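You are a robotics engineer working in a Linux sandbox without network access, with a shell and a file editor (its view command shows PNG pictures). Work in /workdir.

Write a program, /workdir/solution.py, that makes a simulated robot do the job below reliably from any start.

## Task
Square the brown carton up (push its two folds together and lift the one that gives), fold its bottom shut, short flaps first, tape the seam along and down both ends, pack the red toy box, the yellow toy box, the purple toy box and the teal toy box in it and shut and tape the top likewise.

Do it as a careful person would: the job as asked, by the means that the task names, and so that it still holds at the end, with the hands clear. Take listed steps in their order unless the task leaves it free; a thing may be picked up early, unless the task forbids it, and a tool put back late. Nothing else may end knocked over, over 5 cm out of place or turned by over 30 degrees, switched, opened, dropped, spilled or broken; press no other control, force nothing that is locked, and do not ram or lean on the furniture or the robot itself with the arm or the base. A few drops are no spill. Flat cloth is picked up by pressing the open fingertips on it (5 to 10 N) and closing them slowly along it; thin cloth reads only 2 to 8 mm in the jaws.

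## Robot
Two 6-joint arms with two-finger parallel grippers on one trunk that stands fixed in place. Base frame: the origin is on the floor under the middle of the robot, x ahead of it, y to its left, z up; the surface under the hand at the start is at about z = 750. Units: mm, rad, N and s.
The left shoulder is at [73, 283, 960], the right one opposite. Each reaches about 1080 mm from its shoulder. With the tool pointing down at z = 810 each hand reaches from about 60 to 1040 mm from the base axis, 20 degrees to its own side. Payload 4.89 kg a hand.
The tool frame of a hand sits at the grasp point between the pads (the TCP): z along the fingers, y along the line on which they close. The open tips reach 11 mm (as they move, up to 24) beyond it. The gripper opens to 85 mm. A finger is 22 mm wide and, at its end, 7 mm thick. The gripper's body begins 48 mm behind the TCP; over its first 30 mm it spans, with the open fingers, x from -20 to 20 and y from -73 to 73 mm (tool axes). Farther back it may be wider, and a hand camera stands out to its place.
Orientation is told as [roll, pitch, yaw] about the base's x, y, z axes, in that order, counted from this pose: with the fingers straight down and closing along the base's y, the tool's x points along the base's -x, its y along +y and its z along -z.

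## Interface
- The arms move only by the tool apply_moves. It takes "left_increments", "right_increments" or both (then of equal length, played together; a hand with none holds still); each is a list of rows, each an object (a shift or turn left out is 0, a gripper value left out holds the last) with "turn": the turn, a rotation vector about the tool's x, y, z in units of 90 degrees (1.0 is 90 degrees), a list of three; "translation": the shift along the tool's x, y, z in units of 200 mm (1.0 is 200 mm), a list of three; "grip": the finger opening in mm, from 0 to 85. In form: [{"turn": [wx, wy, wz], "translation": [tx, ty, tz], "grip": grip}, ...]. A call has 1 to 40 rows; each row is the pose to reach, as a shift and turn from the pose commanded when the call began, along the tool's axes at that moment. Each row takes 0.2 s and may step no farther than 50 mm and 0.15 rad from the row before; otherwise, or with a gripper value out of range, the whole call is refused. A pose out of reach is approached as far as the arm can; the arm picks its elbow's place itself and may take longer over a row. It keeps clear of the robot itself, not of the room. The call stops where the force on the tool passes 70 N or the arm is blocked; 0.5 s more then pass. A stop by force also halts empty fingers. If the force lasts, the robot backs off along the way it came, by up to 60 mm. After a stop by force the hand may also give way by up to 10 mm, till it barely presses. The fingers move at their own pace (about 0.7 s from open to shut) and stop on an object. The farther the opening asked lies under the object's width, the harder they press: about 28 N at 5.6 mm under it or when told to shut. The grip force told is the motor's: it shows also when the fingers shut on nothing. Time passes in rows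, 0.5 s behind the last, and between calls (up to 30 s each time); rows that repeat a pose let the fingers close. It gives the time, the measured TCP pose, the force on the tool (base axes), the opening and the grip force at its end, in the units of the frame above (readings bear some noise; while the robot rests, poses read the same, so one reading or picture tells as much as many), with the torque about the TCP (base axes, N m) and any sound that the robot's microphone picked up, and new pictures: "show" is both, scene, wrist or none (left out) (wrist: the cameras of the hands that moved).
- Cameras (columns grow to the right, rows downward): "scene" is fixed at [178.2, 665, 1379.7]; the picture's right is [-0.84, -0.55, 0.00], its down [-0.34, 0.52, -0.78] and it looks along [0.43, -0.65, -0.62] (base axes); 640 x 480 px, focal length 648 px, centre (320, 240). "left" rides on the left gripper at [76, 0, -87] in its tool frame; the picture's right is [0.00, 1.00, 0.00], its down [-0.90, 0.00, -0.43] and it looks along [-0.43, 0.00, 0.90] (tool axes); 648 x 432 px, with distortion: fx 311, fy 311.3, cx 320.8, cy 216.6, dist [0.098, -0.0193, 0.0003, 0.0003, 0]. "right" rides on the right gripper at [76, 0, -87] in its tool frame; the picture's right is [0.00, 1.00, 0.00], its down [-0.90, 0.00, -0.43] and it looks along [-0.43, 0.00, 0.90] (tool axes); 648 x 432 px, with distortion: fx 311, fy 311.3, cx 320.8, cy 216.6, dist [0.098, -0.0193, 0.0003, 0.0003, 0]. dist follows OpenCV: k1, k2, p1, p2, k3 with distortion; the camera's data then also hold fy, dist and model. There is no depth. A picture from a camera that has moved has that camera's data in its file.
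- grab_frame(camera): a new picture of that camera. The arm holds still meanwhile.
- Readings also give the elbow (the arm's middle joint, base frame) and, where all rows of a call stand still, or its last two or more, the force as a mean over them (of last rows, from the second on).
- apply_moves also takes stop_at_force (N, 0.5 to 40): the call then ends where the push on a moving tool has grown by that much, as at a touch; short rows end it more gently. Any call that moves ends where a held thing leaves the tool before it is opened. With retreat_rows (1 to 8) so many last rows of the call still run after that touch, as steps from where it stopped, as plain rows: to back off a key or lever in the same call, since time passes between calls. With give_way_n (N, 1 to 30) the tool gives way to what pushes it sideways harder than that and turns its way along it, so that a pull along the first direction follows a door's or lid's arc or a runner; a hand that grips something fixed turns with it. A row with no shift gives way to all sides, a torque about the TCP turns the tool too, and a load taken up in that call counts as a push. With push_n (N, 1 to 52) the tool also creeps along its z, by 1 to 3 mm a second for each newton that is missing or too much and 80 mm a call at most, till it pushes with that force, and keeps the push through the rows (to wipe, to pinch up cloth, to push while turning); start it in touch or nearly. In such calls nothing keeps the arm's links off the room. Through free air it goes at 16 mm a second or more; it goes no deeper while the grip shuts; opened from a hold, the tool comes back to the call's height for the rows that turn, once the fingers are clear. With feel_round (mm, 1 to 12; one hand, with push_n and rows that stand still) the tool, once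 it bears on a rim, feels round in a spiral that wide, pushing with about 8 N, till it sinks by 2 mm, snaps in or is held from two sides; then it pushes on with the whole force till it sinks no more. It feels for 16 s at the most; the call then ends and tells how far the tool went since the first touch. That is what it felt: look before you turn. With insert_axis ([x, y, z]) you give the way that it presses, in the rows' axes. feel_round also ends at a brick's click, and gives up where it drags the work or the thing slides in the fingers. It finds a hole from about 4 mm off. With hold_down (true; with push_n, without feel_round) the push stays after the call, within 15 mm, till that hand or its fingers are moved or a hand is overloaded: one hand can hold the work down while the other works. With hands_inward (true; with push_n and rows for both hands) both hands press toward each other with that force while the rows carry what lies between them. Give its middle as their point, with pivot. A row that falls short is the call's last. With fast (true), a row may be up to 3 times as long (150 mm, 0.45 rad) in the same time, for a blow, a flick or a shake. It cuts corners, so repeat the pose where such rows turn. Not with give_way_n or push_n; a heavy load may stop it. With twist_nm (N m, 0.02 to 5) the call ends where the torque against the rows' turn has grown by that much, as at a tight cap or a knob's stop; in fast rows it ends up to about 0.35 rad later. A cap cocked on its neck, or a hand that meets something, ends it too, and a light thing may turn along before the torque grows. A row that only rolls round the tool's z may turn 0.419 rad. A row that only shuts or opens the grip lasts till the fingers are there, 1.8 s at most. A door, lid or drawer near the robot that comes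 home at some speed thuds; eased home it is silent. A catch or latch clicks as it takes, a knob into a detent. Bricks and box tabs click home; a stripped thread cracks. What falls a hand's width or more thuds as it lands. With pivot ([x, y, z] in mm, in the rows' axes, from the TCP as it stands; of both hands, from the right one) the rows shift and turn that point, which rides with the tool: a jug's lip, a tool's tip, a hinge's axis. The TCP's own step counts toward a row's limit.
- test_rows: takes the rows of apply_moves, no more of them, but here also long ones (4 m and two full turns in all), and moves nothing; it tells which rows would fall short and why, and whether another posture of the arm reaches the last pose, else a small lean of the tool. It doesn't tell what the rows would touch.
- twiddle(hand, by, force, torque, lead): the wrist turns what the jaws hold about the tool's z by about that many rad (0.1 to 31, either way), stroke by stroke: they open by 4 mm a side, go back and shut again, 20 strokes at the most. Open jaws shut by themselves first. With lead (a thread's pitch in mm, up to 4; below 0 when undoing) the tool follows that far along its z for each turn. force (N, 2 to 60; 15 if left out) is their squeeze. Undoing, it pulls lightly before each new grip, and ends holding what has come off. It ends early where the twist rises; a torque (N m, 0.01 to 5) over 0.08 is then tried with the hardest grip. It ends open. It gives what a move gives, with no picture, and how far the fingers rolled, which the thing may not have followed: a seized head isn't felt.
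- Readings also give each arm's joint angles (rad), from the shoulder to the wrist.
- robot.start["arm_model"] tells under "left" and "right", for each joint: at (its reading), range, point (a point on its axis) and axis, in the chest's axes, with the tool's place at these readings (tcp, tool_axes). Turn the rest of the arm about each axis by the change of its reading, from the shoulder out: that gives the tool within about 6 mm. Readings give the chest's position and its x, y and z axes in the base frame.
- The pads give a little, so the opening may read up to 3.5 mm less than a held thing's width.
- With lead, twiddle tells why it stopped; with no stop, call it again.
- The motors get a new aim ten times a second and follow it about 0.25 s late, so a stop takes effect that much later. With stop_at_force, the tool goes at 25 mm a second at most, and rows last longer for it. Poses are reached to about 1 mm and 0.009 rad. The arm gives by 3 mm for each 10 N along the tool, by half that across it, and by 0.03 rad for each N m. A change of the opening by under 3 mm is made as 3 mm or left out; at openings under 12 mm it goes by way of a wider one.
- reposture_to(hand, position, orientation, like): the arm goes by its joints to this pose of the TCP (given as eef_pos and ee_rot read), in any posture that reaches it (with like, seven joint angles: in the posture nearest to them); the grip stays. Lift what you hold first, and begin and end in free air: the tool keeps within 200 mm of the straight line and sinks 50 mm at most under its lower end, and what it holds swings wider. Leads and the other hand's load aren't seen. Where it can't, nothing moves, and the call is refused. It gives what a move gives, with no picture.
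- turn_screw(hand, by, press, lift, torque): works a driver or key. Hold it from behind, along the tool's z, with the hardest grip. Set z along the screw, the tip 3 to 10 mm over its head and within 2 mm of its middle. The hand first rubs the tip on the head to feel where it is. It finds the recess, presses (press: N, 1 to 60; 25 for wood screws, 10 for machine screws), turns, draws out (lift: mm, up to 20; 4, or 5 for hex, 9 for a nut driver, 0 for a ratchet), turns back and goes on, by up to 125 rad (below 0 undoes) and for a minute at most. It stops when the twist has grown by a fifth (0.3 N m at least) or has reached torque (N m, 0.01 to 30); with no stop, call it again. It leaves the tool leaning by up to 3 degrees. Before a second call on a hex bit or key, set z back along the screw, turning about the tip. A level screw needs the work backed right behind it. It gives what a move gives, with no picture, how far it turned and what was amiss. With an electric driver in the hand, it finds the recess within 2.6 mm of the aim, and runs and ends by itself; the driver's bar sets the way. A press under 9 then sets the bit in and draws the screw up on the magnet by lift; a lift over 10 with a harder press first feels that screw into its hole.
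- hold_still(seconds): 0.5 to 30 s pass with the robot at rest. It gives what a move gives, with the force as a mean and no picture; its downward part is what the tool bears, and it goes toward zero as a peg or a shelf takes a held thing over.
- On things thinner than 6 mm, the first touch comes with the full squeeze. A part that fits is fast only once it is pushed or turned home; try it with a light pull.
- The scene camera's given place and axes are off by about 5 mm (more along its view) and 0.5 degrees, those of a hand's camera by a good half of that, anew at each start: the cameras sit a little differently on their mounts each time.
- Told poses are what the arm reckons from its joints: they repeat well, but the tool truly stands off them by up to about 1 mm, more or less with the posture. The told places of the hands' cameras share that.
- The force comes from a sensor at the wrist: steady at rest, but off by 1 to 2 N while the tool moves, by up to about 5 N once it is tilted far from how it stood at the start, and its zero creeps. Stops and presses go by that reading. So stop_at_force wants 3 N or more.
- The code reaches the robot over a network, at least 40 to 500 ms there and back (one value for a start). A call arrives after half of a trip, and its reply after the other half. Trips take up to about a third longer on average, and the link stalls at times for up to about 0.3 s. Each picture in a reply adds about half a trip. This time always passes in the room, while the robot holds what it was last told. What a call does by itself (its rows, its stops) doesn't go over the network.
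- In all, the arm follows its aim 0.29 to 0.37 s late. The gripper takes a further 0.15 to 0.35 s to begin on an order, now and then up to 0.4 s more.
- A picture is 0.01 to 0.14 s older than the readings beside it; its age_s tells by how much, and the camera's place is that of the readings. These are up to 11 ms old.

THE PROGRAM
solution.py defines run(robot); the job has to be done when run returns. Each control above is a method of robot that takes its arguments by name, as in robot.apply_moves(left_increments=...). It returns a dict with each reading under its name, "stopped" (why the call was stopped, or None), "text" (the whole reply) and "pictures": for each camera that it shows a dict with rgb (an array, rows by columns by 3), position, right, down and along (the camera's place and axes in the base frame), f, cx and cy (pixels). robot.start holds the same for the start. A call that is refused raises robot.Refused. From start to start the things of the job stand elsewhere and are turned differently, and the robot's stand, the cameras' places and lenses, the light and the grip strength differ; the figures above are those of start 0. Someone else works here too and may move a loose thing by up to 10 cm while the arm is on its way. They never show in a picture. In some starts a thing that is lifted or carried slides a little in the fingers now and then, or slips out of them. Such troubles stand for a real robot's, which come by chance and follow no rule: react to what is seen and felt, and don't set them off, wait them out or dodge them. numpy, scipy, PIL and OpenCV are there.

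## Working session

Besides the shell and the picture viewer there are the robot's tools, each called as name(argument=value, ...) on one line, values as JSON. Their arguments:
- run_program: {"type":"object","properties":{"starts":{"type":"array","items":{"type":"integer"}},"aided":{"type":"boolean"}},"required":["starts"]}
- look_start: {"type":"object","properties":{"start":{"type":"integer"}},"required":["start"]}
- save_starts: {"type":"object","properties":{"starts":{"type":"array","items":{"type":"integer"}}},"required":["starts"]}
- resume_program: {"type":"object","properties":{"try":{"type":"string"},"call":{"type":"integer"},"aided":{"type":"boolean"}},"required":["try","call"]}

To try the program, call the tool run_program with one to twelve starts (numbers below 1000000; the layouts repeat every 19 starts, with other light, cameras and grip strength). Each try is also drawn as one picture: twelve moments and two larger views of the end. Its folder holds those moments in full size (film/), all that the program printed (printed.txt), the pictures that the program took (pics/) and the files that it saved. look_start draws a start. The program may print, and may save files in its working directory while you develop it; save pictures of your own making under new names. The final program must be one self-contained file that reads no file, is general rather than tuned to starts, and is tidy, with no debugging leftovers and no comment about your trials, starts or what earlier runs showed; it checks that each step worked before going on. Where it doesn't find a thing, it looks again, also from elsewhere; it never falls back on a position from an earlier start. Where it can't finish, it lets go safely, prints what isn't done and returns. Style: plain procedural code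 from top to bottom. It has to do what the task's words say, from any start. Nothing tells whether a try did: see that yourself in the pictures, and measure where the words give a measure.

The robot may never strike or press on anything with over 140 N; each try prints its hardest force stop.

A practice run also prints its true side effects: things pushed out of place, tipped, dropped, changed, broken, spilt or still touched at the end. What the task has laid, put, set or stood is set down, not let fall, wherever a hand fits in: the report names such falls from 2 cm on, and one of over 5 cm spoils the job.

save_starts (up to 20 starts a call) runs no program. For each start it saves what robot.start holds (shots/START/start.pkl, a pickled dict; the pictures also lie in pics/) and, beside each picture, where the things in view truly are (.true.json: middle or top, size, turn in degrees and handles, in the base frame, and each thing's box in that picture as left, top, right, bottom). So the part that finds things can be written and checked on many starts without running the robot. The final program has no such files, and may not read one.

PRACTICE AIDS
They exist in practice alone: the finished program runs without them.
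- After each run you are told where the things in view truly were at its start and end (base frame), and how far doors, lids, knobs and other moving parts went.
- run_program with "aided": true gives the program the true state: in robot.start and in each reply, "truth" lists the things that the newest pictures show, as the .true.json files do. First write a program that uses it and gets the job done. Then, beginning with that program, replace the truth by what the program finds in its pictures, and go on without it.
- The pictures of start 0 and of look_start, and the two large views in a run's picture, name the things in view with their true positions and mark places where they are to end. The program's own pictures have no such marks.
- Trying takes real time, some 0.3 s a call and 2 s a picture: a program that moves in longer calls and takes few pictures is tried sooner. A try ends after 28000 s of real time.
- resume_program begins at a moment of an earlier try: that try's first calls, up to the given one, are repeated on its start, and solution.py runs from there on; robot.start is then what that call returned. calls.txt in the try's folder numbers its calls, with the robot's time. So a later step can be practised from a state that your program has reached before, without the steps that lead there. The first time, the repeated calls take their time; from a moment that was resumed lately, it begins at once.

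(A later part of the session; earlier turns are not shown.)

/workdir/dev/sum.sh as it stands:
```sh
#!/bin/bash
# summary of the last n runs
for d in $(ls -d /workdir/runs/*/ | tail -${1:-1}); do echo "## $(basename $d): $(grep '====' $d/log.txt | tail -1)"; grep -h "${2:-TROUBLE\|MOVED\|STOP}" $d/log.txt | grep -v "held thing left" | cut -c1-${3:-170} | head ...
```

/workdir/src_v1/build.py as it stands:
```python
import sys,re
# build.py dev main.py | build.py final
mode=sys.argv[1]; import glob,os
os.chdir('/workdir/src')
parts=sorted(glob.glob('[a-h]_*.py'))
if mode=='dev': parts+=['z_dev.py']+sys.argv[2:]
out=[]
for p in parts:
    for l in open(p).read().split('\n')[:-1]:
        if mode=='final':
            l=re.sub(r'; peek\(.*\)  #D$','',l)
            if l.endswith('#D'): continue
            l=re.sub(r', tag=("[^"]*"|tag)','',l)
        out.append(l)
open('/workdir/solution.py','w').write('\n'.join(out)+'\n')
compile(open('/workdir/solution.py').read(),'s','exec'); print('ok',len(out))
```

run_program(starts=[0,2,3,4], aided=true)

```text
start 0: the program ran to its end; ended at 1190 s after 602 calls; force stops 0; side effects: none; picture: runs/063_start0/film.png
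truly, at the start (base frame, mm): brown carton middle [521.0, -210.0, 752.0], turned -95.0 degrees; red toy box middle [406.0, 64.0, 770.0], turned 171.0 degrees; brown carton inside top [477.0, -206.0, 828.0], turned -95.0 degrees; yellow toy box middle [465.0, 261.0, 770.0], turned -133.0 degrees; purple toy box middle [653.0, 79.0, 770.0], turned 80.0 degrees; teal toy box middle [538.0, 65.0, 770.0], turned 9.0 degrees; brown carton back top flap middle [596.0, -368.0, 761.0], turned to 0.0 degrees (shut 90.0, open 0.0); brown carton front top flap middle [610.0, -218.0, 752.0], turned to 0.0 degrees (shut 90.0, open 0.0); brown carton left top flap middle [609.0, -183.0, 758.0], turned to 0.0 degrees (shut 90.0, open 0.0); brown carton back wall middle [507.0, -359.0, 761.0], turned to 178.0 degrees (shut 90.0, open 0.0); brown carton left wall middle [525.0, -175.0, 758.0], turned to 2.0 degrees (shut 90.0, open 0.0); brown carton back bottom flap middle [419.0, -351.0, 761.0], turned to 0.0 degrees (shut 90.0, open 0.0); brown carton front bottom flap middle [433.0, -202.0, 752.0], turned to 0.0 degrees (shut 90.0, open 0.0); brown carton left bottom flap middle [440.0, -167.0, 758.0], turned to 0.0 degrees (shut 90.0, open 0.0); leaflet middle [856.0, -169.0, 883.0], turned -85.0 degrees; red tape gun middle [516.0, -571.0, 779.0], turned 10.0 degrees
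truly, at the end (base frame, mm): brown carton middle [624.0, -227.0, 802.0], turned -44.0 degrees; red tape gun middle [532.0, -569.0, 779.0], turned 10.0 degrees; brown carton back top flap middle [544.0, -310.0, 853.0], turned to 89.9 degrees (shut 90.0, open 0.0); brown carton back wall middle [518.0, -338.0, 802.0], turned to 90.0 degrees (shut 90.0, open 0.0)
truly, parts that move: brown carton back top flap turns from 90 (shut) to 0 (open) degrees: 0 at the start, 0 to 90.3 on the way, 89.9 at the end; brown carton front top flap turns from 90 (shut) to 0 (open) degrees: 0 at the start, 0 to 90.3 on the way, 90.3 at the end; brown carton left top flap turns from 90 (shut) to 0 (open) degrees: 0 at the start, 0 to 90.5 on the way, 89.9 at the end; brown carton back wall turns from 90 (shut) to 0 (open) degrees: 178 at the start, 45 to 178 on the way, 90 at the end; brown carton left wall turns from 90 (shut) to 0 (open) degrees: 2 at the start, 2 to 135 on the way, 90 at the end; brown carton back bottom flap turns from 90 (shut) to 0 (open) degrees: 0 at the start, 0 to 90.3 on the way, 90 at the end; brown carton front bottom flap turns from 90 (shut) to 0 (open) degrees: 0 at the start, 0 to 90.3 on the way, 90 at the end; brown carton left bottom flap turns from 90 (shut) to 0 (open) degrees: 0 at the start, 0 to 92.6 on the way, 89.7 at the end
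Done: find the things on the table
Done: square the carton up
Trouble: the carton did not come along
Done: stand it bottom up
Done: fold its bottom shut
Done: tape its bottom
Done: put the tape gun back
Done: turn the carton over
Done: pack the red toy box
Done: pack the yellow toy box
Done: pack the purple toy box
Done: pack the teal toy box
Done: fold its top shut
Trouble: the tape gun slipped out of the fingers
Trouble: the tape broke off
Done: tape its top
Done: put the tape gun back

start 2: the program ran to its end; ended at 867 s after 378 calls; force stops 0; side effects: none; picture: runs/063_start2/film.png
truly, at the start (base frame, mm): brown carton middle [465.0, -271.0, 752.0], turned -82.0 degrees; red toy box middle [378.0, -39.0, 770.0], turned -92.0 degrees; brown carton inside top [421.0, -277.0, 828.0], turned -82.0 degrees; yellow toy box middle [462.0, 96.0, 770.0], turned 48.0 degrees; purple toy box middle [540.0, -29.0, 770.0], turned 79.0 degrees; teal toy box middle [649.0, 79.0, 770.0], turned 26.0 degrees; brown carton back wall middle [486.0, -420.0, 761.0], turned to 178.0 degrees (shut 90.0, open 0.0); brown carton right wall middle [491.0, -455.0, 754.0], turned to 2.0 degrees (shut 90.0, open 0.0); brown carton back top flap middle [574.0, -407.0, 761.0], turned to 0.0 degrees (shut 90.0, open 0.0); brown carton back bottom flap middle [398.0, -432.0, 761.0], turned to 0.0 degrees (shut 90.0, open 0.0); brown carton right top flap middle [575.0, -443.0, 754.0], turned to -0.0 degrees (shut 90.0, open 0.0); brown carton right bottom flap middle [406.0, -466.0, 754.0], turned to -0.0 degrees (shut 90.0, open 0.0); brown carton front top flap middle [553.0, -259.0, 752.0], turned to 0.0 degrees (shut 90.0, open 0.0); brown carton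 left wall middle [460.0, -236.0, 758.0], turned to 2.0 degrees (shut 90.0, open 0.0); brown carton front bottom flap middle [377.0, -284.0, 752.0], turned to 0.0 degrees (shut 90.0, open 0.0); brown carton left top flap middle [544.0, -225.0, 758.0], turned to 0.0 degrees (shut 90.0, open 0.0)
truly, at the end (base frame, mm): brown carton middle [535.0, -284.0, 803.0], turned -90.0 degrees; red toy box middle [378.0, -39.0, 770.0], turned -92.0 degrees; brown carton inside top [458.0, -284.0, 758.0], turned -90.0 degrees; yellow toy box middle [462.0, 96.0, 770.0], turned 48.0 degrees; teal toy box middle [649.0, 79.0, 770.0], turned 26.0 degrees; brown carton right top flap middle [458.0, -395.0, 888.0], turned to -0.0 degrees (shut 90.0, open 0.0); brown carton back top flap middle [381.0, -283.0, 891.0], turned to 1.3 degrees (shut 90.0, open 0.0); brown carton right wall middle [458.0, -395.0, 803.0], turned to 90.2 degrees (shut 90.0, open 0.0); red tape gun middle [524.0, -670.0, 779.0], turned 10.0 degrees; brown carton front top flap middle [534.0, -284.0, 892.0], turned to -0.1 degrees (shut 90.0, open 0.0); brown carton back wall middle [381.0, -283.0, 802.0], turned to 89.8 degrees (shut 90.0, open 0.0); brown carton right bottom flap middle [458.0, -357.0, 756.0], turned to 89.7 degrees (shut 90.0, open 0.0)
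truly, parts that move: brown carton back wall turns from 90 (shut) to 0 (open) degrees: 178 at the start, 45 to 178 on the way, 89.8 at the end; brown carton right wall turns from 90 (shut) to 0 (open) degrees: 2 at the start, 2 to 135 on the way, 90.2 at the end; brown carton back top flap turns from 90 (shut) to 0 (open) degrees: 0 at the start, 0 to 1.6 on the way, 1.3 at the end; brown carton back bottom flap turns from 90 (shut) to 0 (open) degrees: 0 at the start, -0.1 to 90.3 on the way, 89.9 at the end; brown carton right top flap turns from 90 (shut) to 0 (open) degrees: -0 at the start, -0 to -0 on the way, -0 at the end; brown carton right bottom flap turns from 90 (shut) to 0 (open) degrees: -0 at the start, -0 to 90.6 on the way, 89.7 at the end; brown carton front top flap turns from 90 (shut) to 0 (open) degrees: 0 at the start, -0.4 to 0.8 on the way, -0.1 at the end; brown carton left wall turns from 90 (shut) to 0 (open) degrees: 2 at the start, 2 to 135 on the way, 90.2 at the end
Done: find the things on the table
Done: square the carton up
Done: stand it bottom up
Done: fold its bottom shut
Done: tape its bottom
Done: put the tape gun back
Done: turn the carton over
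Trouble: an arm could not go its way
Trouble: an arm could not go its way
Trouble: an arm could not go its way
Trouble: an arm could not go its way
Trouble: an arm could not go its way
Trouble: an arm could not go its way
Not done: pack the red toy box; pack the yellow toy box; pack the purple toy box; pack the teal toy box; fold its top shut; tape its top; put the tape gun back

start 3: the program ran to its end; ended at 674 s after 467 calls; force stops 0; side effects: none; picture: runs/063_start3/film.png
truly, at the start (base frame, mm): brown carton middle [775.0, -152.0, 752.0], turned -75.0 degrees; red toy box middle [541.0, 104.0, 770.0], turned -135.0 degrees; brown carton inside top [732.0, -164.0, 828.0], turned -75.0 degrees; yellow toy box middle [677.0, 7.0, 770.0], turned -73.0 degrees; purple toy box middle [452.0, 15.0, 770.0], turned -52.0 degrees; teal toy box middle [504.0, 224.0, 770.0], turned -70.0 degrees; leaflet middle [926.0, 88.0, 883.0], turned -56.0 degrees; brown carton left bottom flap middle [684.0, -141.0, 758.0], turned to 0.0 degrees (shut 90.0, open 0.0); brown carton front bottom flap middle [689.0, -176.0, 752.0], turned to 0.0 degrees (shut 90.0, open 0.0); brown carton left wall middle [765.0, -118.0, 758.0], turned to 2.0 degrees (shut 90.0, open 0.0); brown carton back bottom flap middle [729.0, -320.0, 761.0], turned to 0.0 degrees (shut 90.0, open 0.0); brown carton left top flap middle [847.0, -96.0, 758.0], turned to 0.0 degrees (shut 90.0, open 0.0); brown carton right bottom flap middle [742.0, -353.0, 754.0], turned to -0.0 degrees (shut 90.0, open 0.0); brown carton back wall middle [814.0, -297.0, 761.0], turned to 178.0 degrees (shut 90.0, open 0.0)
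truly, at the end (base frame, mm): brown carton middle [611.0, -211.0, 876.0], turned -30.0 degrees; red toy box middle [541.0, 104.0, 770.0], turned -135.0 degrees; yellow toy box middle [674.0, 10.0, 770.0], turned -78.0 degrees; purple toy box middle [452.0, 15.0, 770.0], turned -52.0 degrees; teal toy box middle [504.0, 224.0, 770.0], turned -70.0 degrees
truly, parts that move: brown carton left bottom flap turns from 90 (shut) to 0 (open) degrees: 0 at the start, 0 to 90.6 on the way, 86.5 at the end; brown carton front bottom flap turns from 90 (shut) to 0 (open) degrees: 0 at the start, 0 to 87.1 on the way, 42 at the end; brown carton left wall turns from 90 (shut) to 0 (open) degrees: 2 at the start, 2 to 135 on the way, 89.6 at the end; brown carton back bottom flap turns from 90 (shut) to 0 (open) degrees: 0 at the start, 0 to 88.3 on the way, 36.2 at the end; brown carton left top flap turns from 90 (shut) to 0 (open) degrees: 0 at the start, 0 to 0.1 on the way, 0.1 at the end; brown carton right bottom flap turns from 90 (shut) to 0 (open) degrees: -0 at the start, -0 to 90.2 on the way, 85.8 at the end; brown carton back wall turns from 90 (shut) to 0 (open) degrees: 178 at the start, 45 to 178 on the way, 90.4 at the end; brown carton right wall turns from 90 (shut) to 0 (open) degrees: 2 at the start, 2 to 135 on the way, 89.6 at the end
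Done: find the things on the table
Done: square the carton up
Done: stand it bottom up
Done: fold its bottom shut
Trouble: an arm could not go its way
Trouble: an arm could not go its way
Trouble: an arm kept stopping
Trouble: an arm could not go its way
Trouble: an arm kept stopping
Trouble: an arm could not go its way
Trouble: an arm kept stopping
Trouble: an arm could not go its way
Trouble: an arm kept stopping
Trouble: an arm could not go its way
Trouble: an arm kept stopping
Not done: tape its bottom; put the tape gun back; turn the carton over; pack the red toy box; pack the yellow toy box; pack the purple toy box; pack the teal toy box; fold its top shut; tape its top; put the tape gun back

start 4: the program ran to its end; ended at 1052 s after 650 calls; force stops 0; side effects: none; picture: runs/063_start4/film.png
truly, at the start (base frame, mm): red toy box middle [310.0, 65.0, 770.0], turned -115.0 degrees; brown carton inside top [339.0, -177.0, 828.0], turned -57.0 degrees; yellow toy box middle [419.0, 76.0, 770.0], turned 177.0 degrees; purple toy box middle [533.0, 90.0, 770.0], turned 84.0 degrees; teal toy box middle [342.0, 206.0, 770.0], turned 155.0 degrees; leaflet middle [739.0, -169.0, 883.0], turned -93.0 degrees; brown carton right top flap middle [548.0, -261.0, 754.0], turned to -0.0 degrees (shut 90.0, open 0.0); brown carton back top flap middle [532.0, -230.0, 761.0], turned to 0.0 degrees (shut 90.0, open 0.0); brown carton back wall middle [458.0, -278.0, 761.0], turned to 178.0 degrees (shut 90.0, open 0.0); red tape gun middle [416.0, -521.0, 779.0], turned 10.0 degrees; brown carton right bottom flap middle [406.0, -354.0, 754.0], turned to -0.0 degrees (shut 90.0, open 0.0); brown carton back bottom flap middle [383.0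, -326.0, 761.0], turned to 0.0 degrees (shut 90.0, open 0.0); brown carton front top flap middle [451.0, -104.0, 752.0], turned to 0.0 degrees (shut 90.0, open 0.0)
truly, at the end (base frame, mm): brown carton middle [350.0, -180.0, 876.0], turned -120.0 degrees; red toy box middle [310.0, 65.0, 770.0], turned -115.0 degrees; brown carton inside top [417.0, -218.0, 921.0], turned -120.0 degrees; yellow toy box middle [419.0, 76.0, 770.0], turned 177.0 degrees; purple toy box middle [533.0, 90.0, 770.0], turned 84.0 degrees; teal toy box middle [342.0, 206.0, 770.0], turned 155.0 degrees; brown carton right bottom flap middle [380.0, -283.0, 926.0], turned to 86.3 degrees (shut 90.0, open 0.0); brown carton right wall middle [361.0, -316.0, 876.0], turned to 89.6 degrees (shut 90.0, open 0.0); red tape gun middle [416.0, -521.0, 779.0], turned 10.0 degrees; brown carton back bottom flap middle [462.0, -245.0, 956.0], turned to 40.0 degrees (shut 90.0, open 0.0); brown carton right top flap middle [361.0, -316.0, 792.0], turned to -0.0 degrees (shut 90.0, open 0.0); brown carton front bottom flap middle [373.0, -193.0, 955.0], turned to 43.9 degrees (shut 90.0, open 0.0); brown carton back wall middle [483.0, -258.0, 876.0], turned to 90.4 degrees (shut 90.0, open 0.0)
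truly, parts that move: brown carton right top flap turns from 90 (shut) to 0 (open) degrees: -0 at the start, -0 to -0 on the way, -0 at the end; brown carton back top flap turns from 90 (shut) to 0 (open) degrees: 0 at the start, 0 to 1.3 on the way, 0.6 at the end; brown carton back wall turns from 90 (shut) to 0 (open) degrees: 178 at the start, 45 to 178 on the way, 90.4 at the end; brown carton right bottom flap turns from 90 (shut) to 0 (open) degrees: -0 at the start, -0 to 90.4 on the way, 86.3 at the end; brown carton back bottom flap turns from 90 (shut) to 0 (open) degrees: 0 at the start, -0.3 to 87.6 on the way, 40 at the end; brown carton front top flap turns from 90 (shut) to 0 (open) degrees: 0 at the start, -0.3 to 1.4 on the way, 0.8 at the end; brown carton left top flap turns from 90 (shut) to 0 (open) degrees: 0 at the start, 0 to 0 on the way, 0 at the end; brown carton left wall turns from 90 (shut) to 0 (open) degrees: 2 at the start, 2 to 135 on the way, 89.6 at the end
Done: find the things on the table
Done: square the carton up
Done: stand it bottom up
Trouble: an arm kept stopping
Trouble: an arm kept stopping
Trouble: an arm could not go its way
Trouble: an arm could not go its way
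Done: fold its bottom shut
Trouble: an arm could not go its way
Trouble: an arm could not go its way
Trouble: an arm kept stopping
Trouble: an arm kept stopping
Trouble: an arm kept stopping
Trouble: an arm could not go its way
Trouble: an arm kept stopping
Trouble: an arm kept stopping
Not done: tape its bottom; put the tape gun back; turn the carton over; pack the red toy box; pack the yellow toy box; pack the purple toy box; pack the teal toy box; fold its top shut; tape its top; put the tape gun back
```

```bash
cd /workdir; dev/sum.sh 4 "TROUBLE\|MOVED\|STOP\|FAILED\|reach" 200 8
```

```text
## 063_start0: ==== #601 t1187 cpu86 put the tape gun back
TROUBLE the carton did not come along
TROUBLE the tape gun slipped out of the fingers
TROUBLE the tape broke off
## 063_start2: ==== #277 t642 cpu50 turn the carton over
#294 t687 over toy | L 385,73,1079 F0,0,-0 w72 TXT left hand out of reach, approached as far as the arm can: row 16 (row 16: joint 6 at its end (1 is at the shoulder); short by 10.0 mm and 0.052 rad)
#295 t688 over toy | L 386,73,1080 F0,0,0 w72 TXT left hand out of reach, approached as far as the arm can: row 1 (row 1: joint 6 at its end (1 is at the shoulder); short by 18.0 mm and 0.087 rad)
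TROUBLE an arm could not go its way
#309 t720 over toy | L 385,73,1078 F-0,0,-0 w72 TXT left hand out of reach, approached as far as the arm can: row 16 (row 16: joint 6 at its end (1 is at the shoulder); short by 10.0 mm and 0.052 rad)
#310 t722 over toy | L 386,74,1079 F-0,-1,-0 w72 TXT left hand out of reach, approached as far as the arm can: row 1 (row 1: joint 6 at its end (1 is at the shoulder); short by 18.0 mm and 0.087 rad)
TROUBLE an arm could not go its way
#324 t754 over toy | L 385,73,1078 F-0,0,0 w72 TXT left hand out of reach, approached as far as the arm can: row 16 (row 16: joint 6 at its end (1 is at the shoulder); short by 10.0 mm and 0.052 rad)
#325 t755 over toy | L 386,73,1079 F-0,0,1 w72 TXT left hand out of reach, approached as far as the arm can: row 1 (row 1: joint 6 at its end (1 is at the shoulder); short by 18.0 mm and 0.087 rad)
## 063_start3: ==== #134 t292 cpu30 fold its bottom shut
#135 t297 look down | L 380,280,1100 F-0,1,-0 w85 | R 883,-385,1074 F-1,0,-0 w85 TXT right hand out of reach, approached as far as the arm can: row 11 (row 11: joint 3 at its end (1 is at the shoulder
#136 t298 look down | L 372,319,1103 F-0,1,-0 w85 | R 884,-386,1074 F-1,0,-0 w85 TXT right hand out of reach, approached as far as the arm can: row 1 (row 1: joint 3 at its end (1 is at the shoulder);
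TROUBLE an arm could not go its way
#140 t299  | R 883,-388,1080 F-1,0,-1 w85 TXT right hand out of reach, approached as far as the arm can: row 1 (row 1: joint 3 at its end (1 is at the shoulder); short by 9.0 mm and 0.0 rad)
#141 t300  | R 882,-388,1083 F-0,0,-1 w85 TXT right hand out of reach, approached as far as the arm can: row 1 (row 1: joint 3 at its end (1 is at the shoulder); short by 9.0 mm and 0.0 rad)
#142 t301  | R 882,-389,1085 F-1,0,-0 w85 TXT right hand out of reach, approached as far as the arm can: row 1 (row 1: joint 3 at its end (1 is at the shoulder); short by 9.0 mm and 0.0 rad)
#143 t302  | R 882,-389,1087 F-0,0,-0 w85 TXT right hand out of reach, approached as far as the arm can: row 1 (row 1: joint 3 at its end (1 is at the shoulder); short by 8.0 mm and 0.0 rad)
#144 t303  | R 881,-390,1088 F-0,0,-0 w85 TXT right hand out of reach, approached as far as the arm can: row 1 (row 1: joint 3 at its end (1 is at the shoulder); short by 7.0 mm and 0.0 rad)
## 063_start4: ==== #261 t512 cpu32 fold its bottom shut
#101 t262 look at carton | L 471,-21,1076 F-1,-3,-0 w85 | R 222,-269,1075 F1,-1,-1 w85 TXT right hand out of reach, approached as far as the arm can: row 2 (row 2: the arm can't take that pose from th
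#140 t356 look at carton | L 463,-34,1076 F-1,-2,1 w85 | R 249,-272,1077 F2,-0,-1 w85 TXT right hand out of reach, approached as far as the arm can: row 10 (row 10: the arm can't take that pose from t
#141 t357 look at carton | L 467,-28,1075 F-1,-3,1 w85 | R 248,-272,1077 F1,-1,-1 w85 TXT right hand out of reach, approached as far as the arm can: row 1 (row 1: the arm can't take that pose from thi
#142 t358 look at carton | L 469,-24,1075 F-1,-2,0 w85 | R 247,-272,1077 F1,-0,-1 w85 TXT right hand out of reach, approached as far as the arm can: row 1 (row 1: the arm can't take that pose from thi
#143 t360 look at carton | L 470,-23,1076 F-1,-2,1 w85 | R 247,-271,1077 F1,-0,-1 w85 TXT right hand out of reach, approached as far as the arm can: row 1 (row 1: the arm can't take that pose from thi
#144 t361 look at carton | L 470,-22,1075 F-1,-3,1 w85 | R 247,-271,1077 F1,-1,-1 w85 TXT right hand out of reach, approached as far as the arm can: row 1 (row 1: the arm can't take that pose from thi
#145 t362 look at carton | L 470,-22,1075 F-1,-3,1 w85 | R 247,-271,1077 F1,-1,-1 w85 TXT right hand out of reach, approached as far as the arm can: row 1 (row 1: the arm can't take that pose from thi
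#146 t363 look at carton | L 470,-22,1075 F-1,-3,1 w85 | R 247,-271,1077 F1,-1,-1 w85 TXT right hand out of reach, approached as far as the arm can: row 1 (row 1: the arm can't take that pose from thi
```

```bash
cd /workdir; echo; sed -n '/==== .*turn the carton over/,/TROUBLE/p' runs/063_start2/log.txt | cut -c1-200 | head -20; echo; sed -n '/==== .*fold its bottom/,/TROUBLE/p' runs/063_start3/log.txt | cut -c1-130; echo; sed -n '/==== .*stand it/,/TROUBLE/p' runs/063_start4/log.txt | cut -c1-330 | head -32; grep -h "route\|here\|best" runs/063_start[234]/log.txt | sort | uniq -c | sort -rn | head -40
```

```text
==== #277 t642 cpu50 turn the carton over
      carton 0 0.97/686
      audit #277 box err [-1.1 -1.3  0. ] -0.2 bB=90 fB=89 lB=89 rB=89 bW=89 lW=90 rW=90
      here -9
      best 39 [ 456.7 -282.9  803. ] -90
#278 t652 beside | L 466,-154,864 F-2,2,2 w0 | R 527,-489,864 F2,1,-0 w0
      audit #281 box err [-1.1 -1.3  0. ] -0.2 fB=89 lB=89 rB=89 bW=89 lW=90 rW=90
#282 t657 near | L 471,-183,814 F-2,3,1 w0 | R 522,-461,814 F1,1,-0 w0
#283 t659 squeeze | L 473,-190,814 F-5,9,2 w0 | R 521,-453,814 e3/0.3 F3,-6,-1 w0
#284 t662 turn | L 457,-150,823 e2/0.3 F-3,10,1 w0 | R 458,-417,824 e3/0.3 F1,-8,-1 w0
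#285 t664 set down | L 457,-150,814 e2/0.2 F-3,9,3 w0 | R 458,-417,814 e3/0.4 F1,-6,1 w0
#286 t665 loose | L 457,-143,814 F-3,1,0 w0 | R 458,-423,814 F0,1,0 w0
#287 t667 free | L 456,-113,864 F-3,2,0 w0 | R 457,-454,864 F0,0,0 w0
#288 t672 look at carton | L 404,-86,1003 F-2,2,1 w85 | R 404,-480,1003 F1,1,0 w85
      carton 0 0.97/731
      audit #290 box err [-1.  -1.2  0. ] -0.0 bB=89 lB=89 rB=89 bW=89 lW=90 rW=90
#291 t677 look down | L 359,-34,1065 F0,-2,1 w85 | R 320,-581,1119 F0,1,-0 w85
      found red 0.95 378,-40,88 err -0.1,-0.5,-0.3
      route 16 room -10 Rmast
#294 t687 over toy | L 385,73,1079 F0,0,-0 w72 TXT left hand out of reach, approached as far as the arm can: row 16 (row 16: joint 6 at its end (1 is at the shoulder); short by 10.0 mm and 0.052 rad)

==== #134 t292 cpu30 fold its bottom shut
      carton 1 0.80/563 0.94/667 0.86/607 0.92/647 0.93/627
      audit #134 box err [-1.8  2.8  0. ] 0.2 bB=36 fB=42 lB=86 rB=85 bW=90 lW=89 rW=89
      lid 86 [36.2 40.6]
      audit #134 box err [-1.8  2.   0. ] 0.1 bB=36 fB=42 lB=86 rB=85 bW=90 lW=89 rW=89
      carton 0 0.96/685
      audit #134 box err [-1.8  2.   0. ] 0.1 bB=36 fB=42 lB=86 rB=85 bW=90 lW=89 rW=89
      here 23
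      route 16 room -113 Rfar
#135 t297 look down | L 380,280,1100 F-0,1,-0 w85 | R 883,-385,1074 F-1,0,-0 w85 TXT right hand out of reach, approached as far as
#136 t298 look down | L 372,319,1103 F-0,1,-0 w85 | R 884,-386,1074 F-1,0,-0 w85 TXT right hand out of reach, approached as far as
TROUBLE an arm could not go its way

==== #89 t222 cpu19 stand it bottom up
      carton 0 0.95/906 0.91/737 0.93/821 0.91/709 0.94/683
      audit #89 box err [0.8 1.6 0. ] -0.1 bW=91 lW=89 rW=89
      lid 0 [1.  4.2]
      audit #89 box err [0.6 1.5 0. ] -0.1 bW=91 lW=89 rW=89
      carton 0 0.95/906
      audit #89 box err [0.6 1.5 0. ] -0.1 bW=91 lW=89 rW=89
      here -48
      best 26 [ 418.3 -218.1  876. ] -120
#90 t239 beside | L 426,-59,936 F-2,-4,1 w0 | R 426,-400,935 F-2,3,-2 w0
      audit #93 box err [0.6 1.5 0. ] -0.1 bW=91 lW=89 rW=89
#94 t244 near | L 427,-88,886 F-2,-3,2 w0 | R 426,-370,885 F-2,3,-3 w0
#95 t246 squeeze | L 427,-96,886 e3/0.2 F-2,4,2 w0 | R 427,-364,885 e3/0.2 F-2,-4,-4 w0
#96 t249 turn | L 490,-105,896 e3/0.3 F1,4,1 w0 | R 356,-337,895 e3/0.4 F-5,-5,-4 w0
#97 t251 set down | L 490,-105,886 e3/0.2 F2,4,3 w0 | R 357,-337,885 e3/0.3 F-4,-4,-1 w0
#98 t253 loose | L 493,-99,886 F-2,-3,1 w0 | R 353,-342,886 F-1,2,-3 w0
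#99 t254 free | L 508,-72,936 F-2,-3,0 w0 | R 338,-368,935 F-1,2,-4 w0
      route 5 room 45 Rown
#101 t262 look at carton | L 471,-21,1076 F-1,-3,-0 w85 | R 222,-269,1075 F1,-1,-1 w85 TXT right hand out of reach, approached as far as the arm can: row 2 (row 2: the arm can't take that pose from this posture; short by 2.0 mm and 0.122 rad)
      carton 0 0.97/848
      audit #103 box err [-0.4  1.4  0. ] 0.1 bW=90 lW=89 rW=89
#104 t268 over short | L 504,-100,1046 F-1,-2,1 w0 | R 359,-352,1046 F-0,0,-1 w0
      audit #107 box err [-0.4  1.4  0. ] 0.1 bW=90 lW=89 rW=89
#108 t278 short | L 468,-164,951 e2/0.5 F-1,0,5 w0 | R 397,-289,951 e2/0.3 F-1,-1,3 w0
#109 t280 up | L 483,-136,1048 F-0,-1,1 w0
#110 t283 open | L 404,-174,1034 F0,-0,-1 w85
#111 t289 both | L 388,-202,936 e3/0.4 F2,1,4 w86
#112 t292 to far | R 472,-304,1065 F-2,2,-1 w0
#113 t295 free | R 472,-304,1034 F-1,2,-1 w0
      felt 6.0 at 13.3
#123 t314 fold | R 416,-272,990 e3/0.3 F0,2,3 w0
#124 t316 up | L 398,-184,1050 F0,-0,-1 w85
      7       here 23
      6       route 16 room -5 Rown
      5       route 16 room 7 Lmast
      5       here 44
      4       route 16 room -9 Lmast
      4       route 16 room -115 Rfar
      4       route 16 room -10 Rmast
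      3       route 16 room -22 Lmast
      2       route 16 room 3 Lmast
      2       route 16 room -9 Rmast
      2       route 16 room -21 Lmast
      2       here 25
      1       route 5 room 48 Lmast
      1       route 5 room 47 Rfar
      1       route 5 room 45 Rown
      1       route 5 room 16 Lmast
      1       route 5 room 13 Rfar
      1       route 3 room 10 Lmast
      1       route 16 room 2 Lmast
      1       route 16 room -8 Lmast
      1       route 16 room -6 Rown
      1       route 16 room -4 Lmast
      1       route 16 room -3 Lmast
      1       route 16 room -24 Relbow
      1       route 16 room -20 Lmast
      1       route 16 room -114 Rfar
      1       route 16 room -113 Rfar
      1       route 16 room -1 Lmast
      1       here 9
      1       here 35
      1       here 10
      1       here -9
      1       here -72
      1       here -55
      1       here -48
      1       here -31
      1       here -120
      1       best 39 [ 456.7 -282.9  803. ] -90
      1       best 34 [ 496.7 -322.9  876. ] -80
      1       best 30 [ 672.1 -168.1  828. ] -80
```

```bash
cd /workdir; grep -B7 -A8 "did not come" runs/063_start0/log.txt | cut -c1-170;  sed -n '/==== .*fold its top/,$p' runs/063_start0/log.txt | cut -c1-170 | grep -v "None | R.*heard: rip$" | head -120
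```

```text
#56 t134 turn | L 539,-155,846 F-1,7,0 w0 | R 494,-419,845 e4/0.5 F-0,-6,2 w0
#57 t136 set down | L 540,-155,837 e3/0.3 F-2,8,4 w0 | R 493,-419,835 e4/0.3 F-1,-6,6 w0
#58 t137 loose | L 541,-148,836 F-2,-0,1 w0 | R 492,-425,835 F1,2,2 w0
#59 t138 free | L 546,-118,886 F-3,-0,-0 w0 | R 486,-455,885 F1,2,2 w0
#61 t144 look at carton | L 490,-82,1028 F-2,-0,1 w85 | R 422,-469,1027 F1,0,1 w85
      carton 0 0.95/966
      audit #63 box err [1.3 0.8 0.5] -0.1 bW=100 lW=79 rW=79
TROUBLE the carton did not come along
      peek #66 bW=100 lW=79 rW=79
#67 t146  | R 412,-492,1064 F1,0,-0 w85
#68 t148  | L 489,-57,1066 F-2,0,0 w85
#69 t152  | L 320,579,1121 F-0,-0,1 w85 | R 320,-580,1120 F0,-0,-1 w85
#70 t157 look at carton | L 488,-97,1028 F-1,-0,2 w85 | R 421,-485,1027 F1,-0,1 w85
      carton 0 0.95/961 0.69/502
      audit #72 box err [1.1 0.4 0.5] -0.3 bW=100 lW=79 rW=79
      carton 0 0.95/961
==== #482 t972 cpu82 fold its top shut
      carton 1 0.73/369 0.92/496 0.81/435 0.91/476 0.91/479
      audit #482 box err [0.2 0.4 0. ] 0.4 bB=89 fB=89 lB=89 rB=89 bT=42 fT=38 lT=86 rT=86 bW=89 lW=90 rW=90
      lid 86 [38.6 40.3]
      audit #482 box err [ 0.2 -0.1  0. ] 0.1 bB=89 fB=89 lB=89 rB=89 bT=42 fT=38 lT=86 rT=86 bW=89 lW=90 rW=90
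      carton 0 0.93/503
      audit #482 box err [ 0.1 -0.2  0. ] 0.2 bB=89 fB=89 lB=89 rB=89 bT=42 fT=38 lT=86 rT=86 bW=89 lW=90 rW=90
      here 34
#484 t980 look down | L 322,581,1119 e2/0.3 F-2,-0,1 w85 | R 507,-570,1073 F-0,-0,-1 w85
      found gun 0.92 526,-569,10 err 3.2,0.6,0.5
#486 t984 over gun | R 463,-598,867 F-1,-2,-1 w55
      found gun 0.58 526,-570,10 err 2.6,0.5,0.3
#489 t990 down | R 463,-598,777 F-1,-2,-1 w55
#490 t992 shut | R 463,-598,777 F-1,-2,-1 w22
#491 t994 lift | R 464,-599,807 e2/0.2 F-0,-2,-6 w22
#492 t996 lift | R 463,-598,950 F-0,-2,-1 w0 STOP row 8 (right hand): the held thing left the tool; [sync]
TROUBLE the tape gun slipped out of the fingers
      peek #495 bB=89 bT=42 fT=38 lT=86 rT=86 bW=89 lW=90 rW=90
#496 t998  | R 438,-603,987 F-0,-2,-2 w0
#497 t999  | L 322,580,1164 F-1,1,1 w85
#498 t1002  | L 320,580,1120 F-1,1,1 w85 | R 320,-580,1121 F-0,-0,-1 w0
#500 t1009 look at carton | L 391,-187,1002 F-2,1,2 w85 | R 674,-462,1002 F1,1,0 w85
      carton 1 0.73/370 0.92/497 0.81/436 0.90/477 0.91/480
      audit #502 box err [0.6 0.4 0. ] 0.4 bB=89 bT=42 fT=38 lT=86 rT=86 bW=89 lW=90 rW=90
      lid 86 [38.7 40. ]
      audit #502 box err [ 0.6 -0.1  0. ] 0.1 bB=89 bT=42 fT=38 lT=86 rT=86 bW=89 lW=90 rW=90
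      carton 0 0.93/505
      audit #502 box err [ 0.6 -0.1  0. ] 0.1 bB=89 bT=42 fT=38 lT=86 rT=86 bW=89 lW=90 rW=90
      here 35
#503 t1015 lookout | L 392,170,1155 F-1,1,1 w85 | R 392,-400,1156 F-0,-1,-1 w85
      found gun 0.89 513,-608,19 err 3.2,3.1,0.4
#507 t1019 look down | L 320,579,1120 F-1,0,1 w85 | R 494,-608,1073 F-1,0,-1 w85
      found gun 0.92 514,-610,19 err 3.6,1.4,0.3
#509 t1023 over gun | R 455,-648,868 F-0,-2,-1 w55
      found gun 0.59 514,-610,19 err 3.7,1.4,0.3
#512 t1029 down | R 455,-648,778 F-0,-2,-1 w55
#513 t1032 shut | R 454,-648,778 F-0,-2,-1 w22
#514 t1033 lift | R 454,-648,807 F-0,-2,-6 w22
#515 t1036 lift | R 454,-649,998 F-0,-2,-6 w22
#517 t1044 show | L 461,-180,1156 F-3,2,2 w85 | R 591,-302,1196 F0,-1,-4 w22
      grasp 0.66 [41.2 -2.   0.5]
      gun in hand #519 [-5.6  0.8  1.1] [-98.4 -17.1  -0.8] tilt -1.2 roller z 4.0 0
#520 t1047 left waits | L 662,-100,940 F-2,1,2 w85
#521 t1050 beside | R 698,-407,1006 F1,-2,-4 w22
      gun in hand #522 [-5.4  0.9  1. ] [-99.1 -16.4  -1. ] tilt -1.3 roller z 4.1 0
      audit #525 box err [ 0.6 -0.1  0. ] 0.1 fB=89 lB=89 bT=42 fT=38 lT=86 rT=86 bW=89 lW=90 rW=90
#526 t1053 left over | L 522,-243,935 F-2,0,2 w85
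#527 t1057 straddle | L 522,-243,868 e8/0.7 F-2,-0,20 w87
#528 t1058 free | R 688,-398,1004 F0,-2,-5 w22
      felt 4.5 at 19.0
      [-123, -52, 88] d 5.0 F [-3.6 -0.  -0.5] w22.0
#535 t1068 None | R 674,-385,1031 e2/1.5 F3,-5,-5 w22 TXT heard: snap, rip
      [-123, -38, 88] d 6.4 F [-4.2  0.1 -0.2] w22.0
      [-123, -24, 88] d 7.3 F [-4.7  0.3 -0.5] w22.0
      [-123, -10, 88] d 7.8 F [-4.6  0.1 -0.6] w22.0
#538 t1072 corner | R 676,-386,1094 F1,-2,-5 w22
#539 t1074 free | R 662,-373,1094 F1,-2,-5 w22
      felt 11.5 at 22.2
#549 t1087 left off | L 532,-232,889 F-2,0,3 w85 STOP row 4 (left hand): the held thing left the tool; [sync]
#550 t1091 left off | L 716,-196,901 F-3,-0,2 w85
      [-80.0, 14.0, 83.0] d 0.0 F [-1.4  0.5 12.6] w22.0
      [-60.0, 14.0, 79.0] d -1.4 F [-1.2  0.7  9.3] w22.0
      [-40.0, 14.0, 74.0] d -1.7 F [-1.   1.   7.1] w22.0
      [-20.0, 14.0, 70.0] d -1.2 F [-0.6  1.1  7. ] w22.0
      [0.0, 14.0, 65.0] d -0.7 F [-0.7  1.5  6.4] w22.0
      [20.0, 14.0, 60.0] d 0.0 F [-0.9  1.7  6.4] w22.0
      [40.0, 14.0, 56.0] d 0.2 F [-0.6  1.9  5.9] w22.0
      [60.0, 14.0, 51.0] d 0.6 F [-0.6  2.1  4.9] w22.0
      [80.0, 14.0, 47.0] d 1.3 F [-0.4  2.5  4.1] w22.0
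      [100.0, 14.0, 42.0] d 2.4 F [-0.2  2.6  5.3] w22.0
#561 t1114 left on | L 611,-304,896 F-2,0,2 w85
#562 t1116 straddle | L 611,-303,870 e9/0.2 F-4,2,18 w86
#563 t1121 corner | R 350,-69,975 F-1,-4,-5 w22 TXT heard: rip
#564 t1122 free | R 350,-68,950 F-2,-4,-5 w22
      felt 5.2 at 8.2
      [123, -25, 22] d -4.8 F [ 5.6 -0.3  0.7] w22.4
      [123, -38, 22] d -4.9 F [ 5.7 -0.5  0.6] w22.4
#569 t1129 None | R 354,-74,910 e2/0.9 F-6,-0,-4 w22 TXT heard: snap, rip
      [123, -51, 22] d -5.0 F [ 5.5 -0.3  0.7] w22.4
      [123, -64, 22] d -5.0 F [5.3 0.1 0.4] w22.4
TROUBLE the tape broke off
      peek #573 fB=90 lB=89 bT=89 fT=90 lT=89 rT=89 bW=90 lW=90 rW=90
#574 t1132  | R 312,-79,909 F-2,-4,-5 w22
#575 t1134  | L 621,-282,898 F-3,0,2 w85
#577 t1141 other away | L 320,580,1120 F-0,-0,1 w85
      route 5 room 35 Relbow
#578 t1147 over place | R 405,-386,1130 F-1,-0,-6 w22 TXT heard: snap
#579 t1152 over place | R 469,-597,836 F-1,-2,-6 w22
      gun in hand #580 [ 4.6 -0.7  0.6] [-88.  -17.2  -1. ] tilt -1.0 roller z 3.1 0
#581 t1154 free | R 469,-597,793 F-0,-3,-6 w22
      felt 7.9 at 19.2
#592 t1169 open | R 469,-598,776 F-1,-3,-1 w46
#593 t1171 up | R 468,-598,894 F-0,-3,-2 w46
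#594 t1174  | L 320,580,1120 F-1,1,2 w85 | R 320,-580,1120 F-0,-1,-2 w46
#596 t1181 look at carton | L 392,-186,1003 F-2,1,2 w85 | R 674,-462,1003 F0,1,0 w85
      carton 4 0.72/344 0.93/486 0.80/412 0.95/503 0.96/506
      audit #598 box err [ 0.6 -0.3  1. ] 0.3 bB=90 bT=89 fT=90 lT=89 rT=89 bW=90 lW=90 rW=90
      lid 90 [91.6 88.6]
      audit #598 box err [ 0.6 -0.3  1. ] 0.3 bB=90 bT=89 fT=90 lT=89 rT=89 bW=90 lW=90 rW=90
==== #598 t1181 cpu86 tape its top
#600 t1187 look down | L 320,580,1120 F-1,0,1 w85 | R 506,-570,1073 F-1,-0,-1 w85
      found gun 0.92 535,-568,11 err 3.2,0.7,0.6
==== #601 t1187 cpu86 put the tape gun back
#602 t1190  | L 320,580,1120 F-1,1,2 w85 | R 321,-580,1119 F-1,-1,-2 w85
```

```bash
cd /workdir; ls; ls src dev; wc -l src/*.py; cat src/build.py
```

```text
__pycache__
dev
pics
runs
shots
solution.py
src
src_v1
start0
tab.py
view
dev:
base.py
c1.py
c2.py
e1.py
e10.py
e11.py
e12.py
e13.py
e14.py
e15.py
e16.py
e17.py
e18.py
e19.py
e2.py
e20.py
e21.py
e3.py
e4.py
e5.py
e6.py
e7.py
e8.py
e9.py
ed.py
flap.py
flip.py
fm.py
g2.py
g3.py
gun.py
last.sh
lay.py
layouts.pkl
lid.py
mk.sh
model.py
mont.py
p1.py
p10.py
p11.py
p12.py
p13.py
p14.py
p2.py
p3.py
p4.py
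p5.py
p6.py
p7.py
p8.py
p9.py
pic.py
probe_rows.pkl
sq.py
sum.sh
t.py
v1.py
v2.py
vis.py

src:
a_geo.py
b_see.py
build.py
c_arm.py
d_act.py
e_plan.py
f_look.py
g_job.py
t2.py
z_dev.py
  268 src/a_geo.py
  233 src/b_see.py
   20 src/build.py
   66 src/c_arm.py
  327 src/d_act.py
  117 src/e_plan.py
  132 src/f_look.py
  226 src/g_job.py
   14 src/t2.py
   82 src/z_dev.py
 1485 total
import sys,re,glob,os
# build.py dev main.py [state.pkl] | build.py final
mode=sys.argv[1]
saved=open(sys.argv[3],'rb').read() if len(sys.argv)>3 else None
os.chdir('/workdir/src')
parts=sorted(glob.glob('[a-h]_*.py'))
if mode=='dev': parts+=['z_dev.py']+[a for a in sys.argv[2:3] if a!='-']
out=[]
for p in parts:
    for l in open(p).read().split('\n')[:-1]:
        if mode=='final':
            if l.endswith('#D'):
                m=re.match(r'(.*?); (peek|audit|true_grasp|mark|state\["why"\] =)',l)
                if not m or re.match(r'\s*(log|found|why|mark)\b',l): continue
                l=m.group(1)
            l=re.sub(r', tag=("[^"]*"|None|tag)','',l)
        elif l=='SAVED = None' and saved: l='SAVED = %r'%saved
        out.append(l)
open('/workdir/solution.py','w').write('\n'.join(out).rstrip('\n')+'\n')
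compile(open('/workdir/solution.py').read(),'s','exec'); print('ok',len(out))
```

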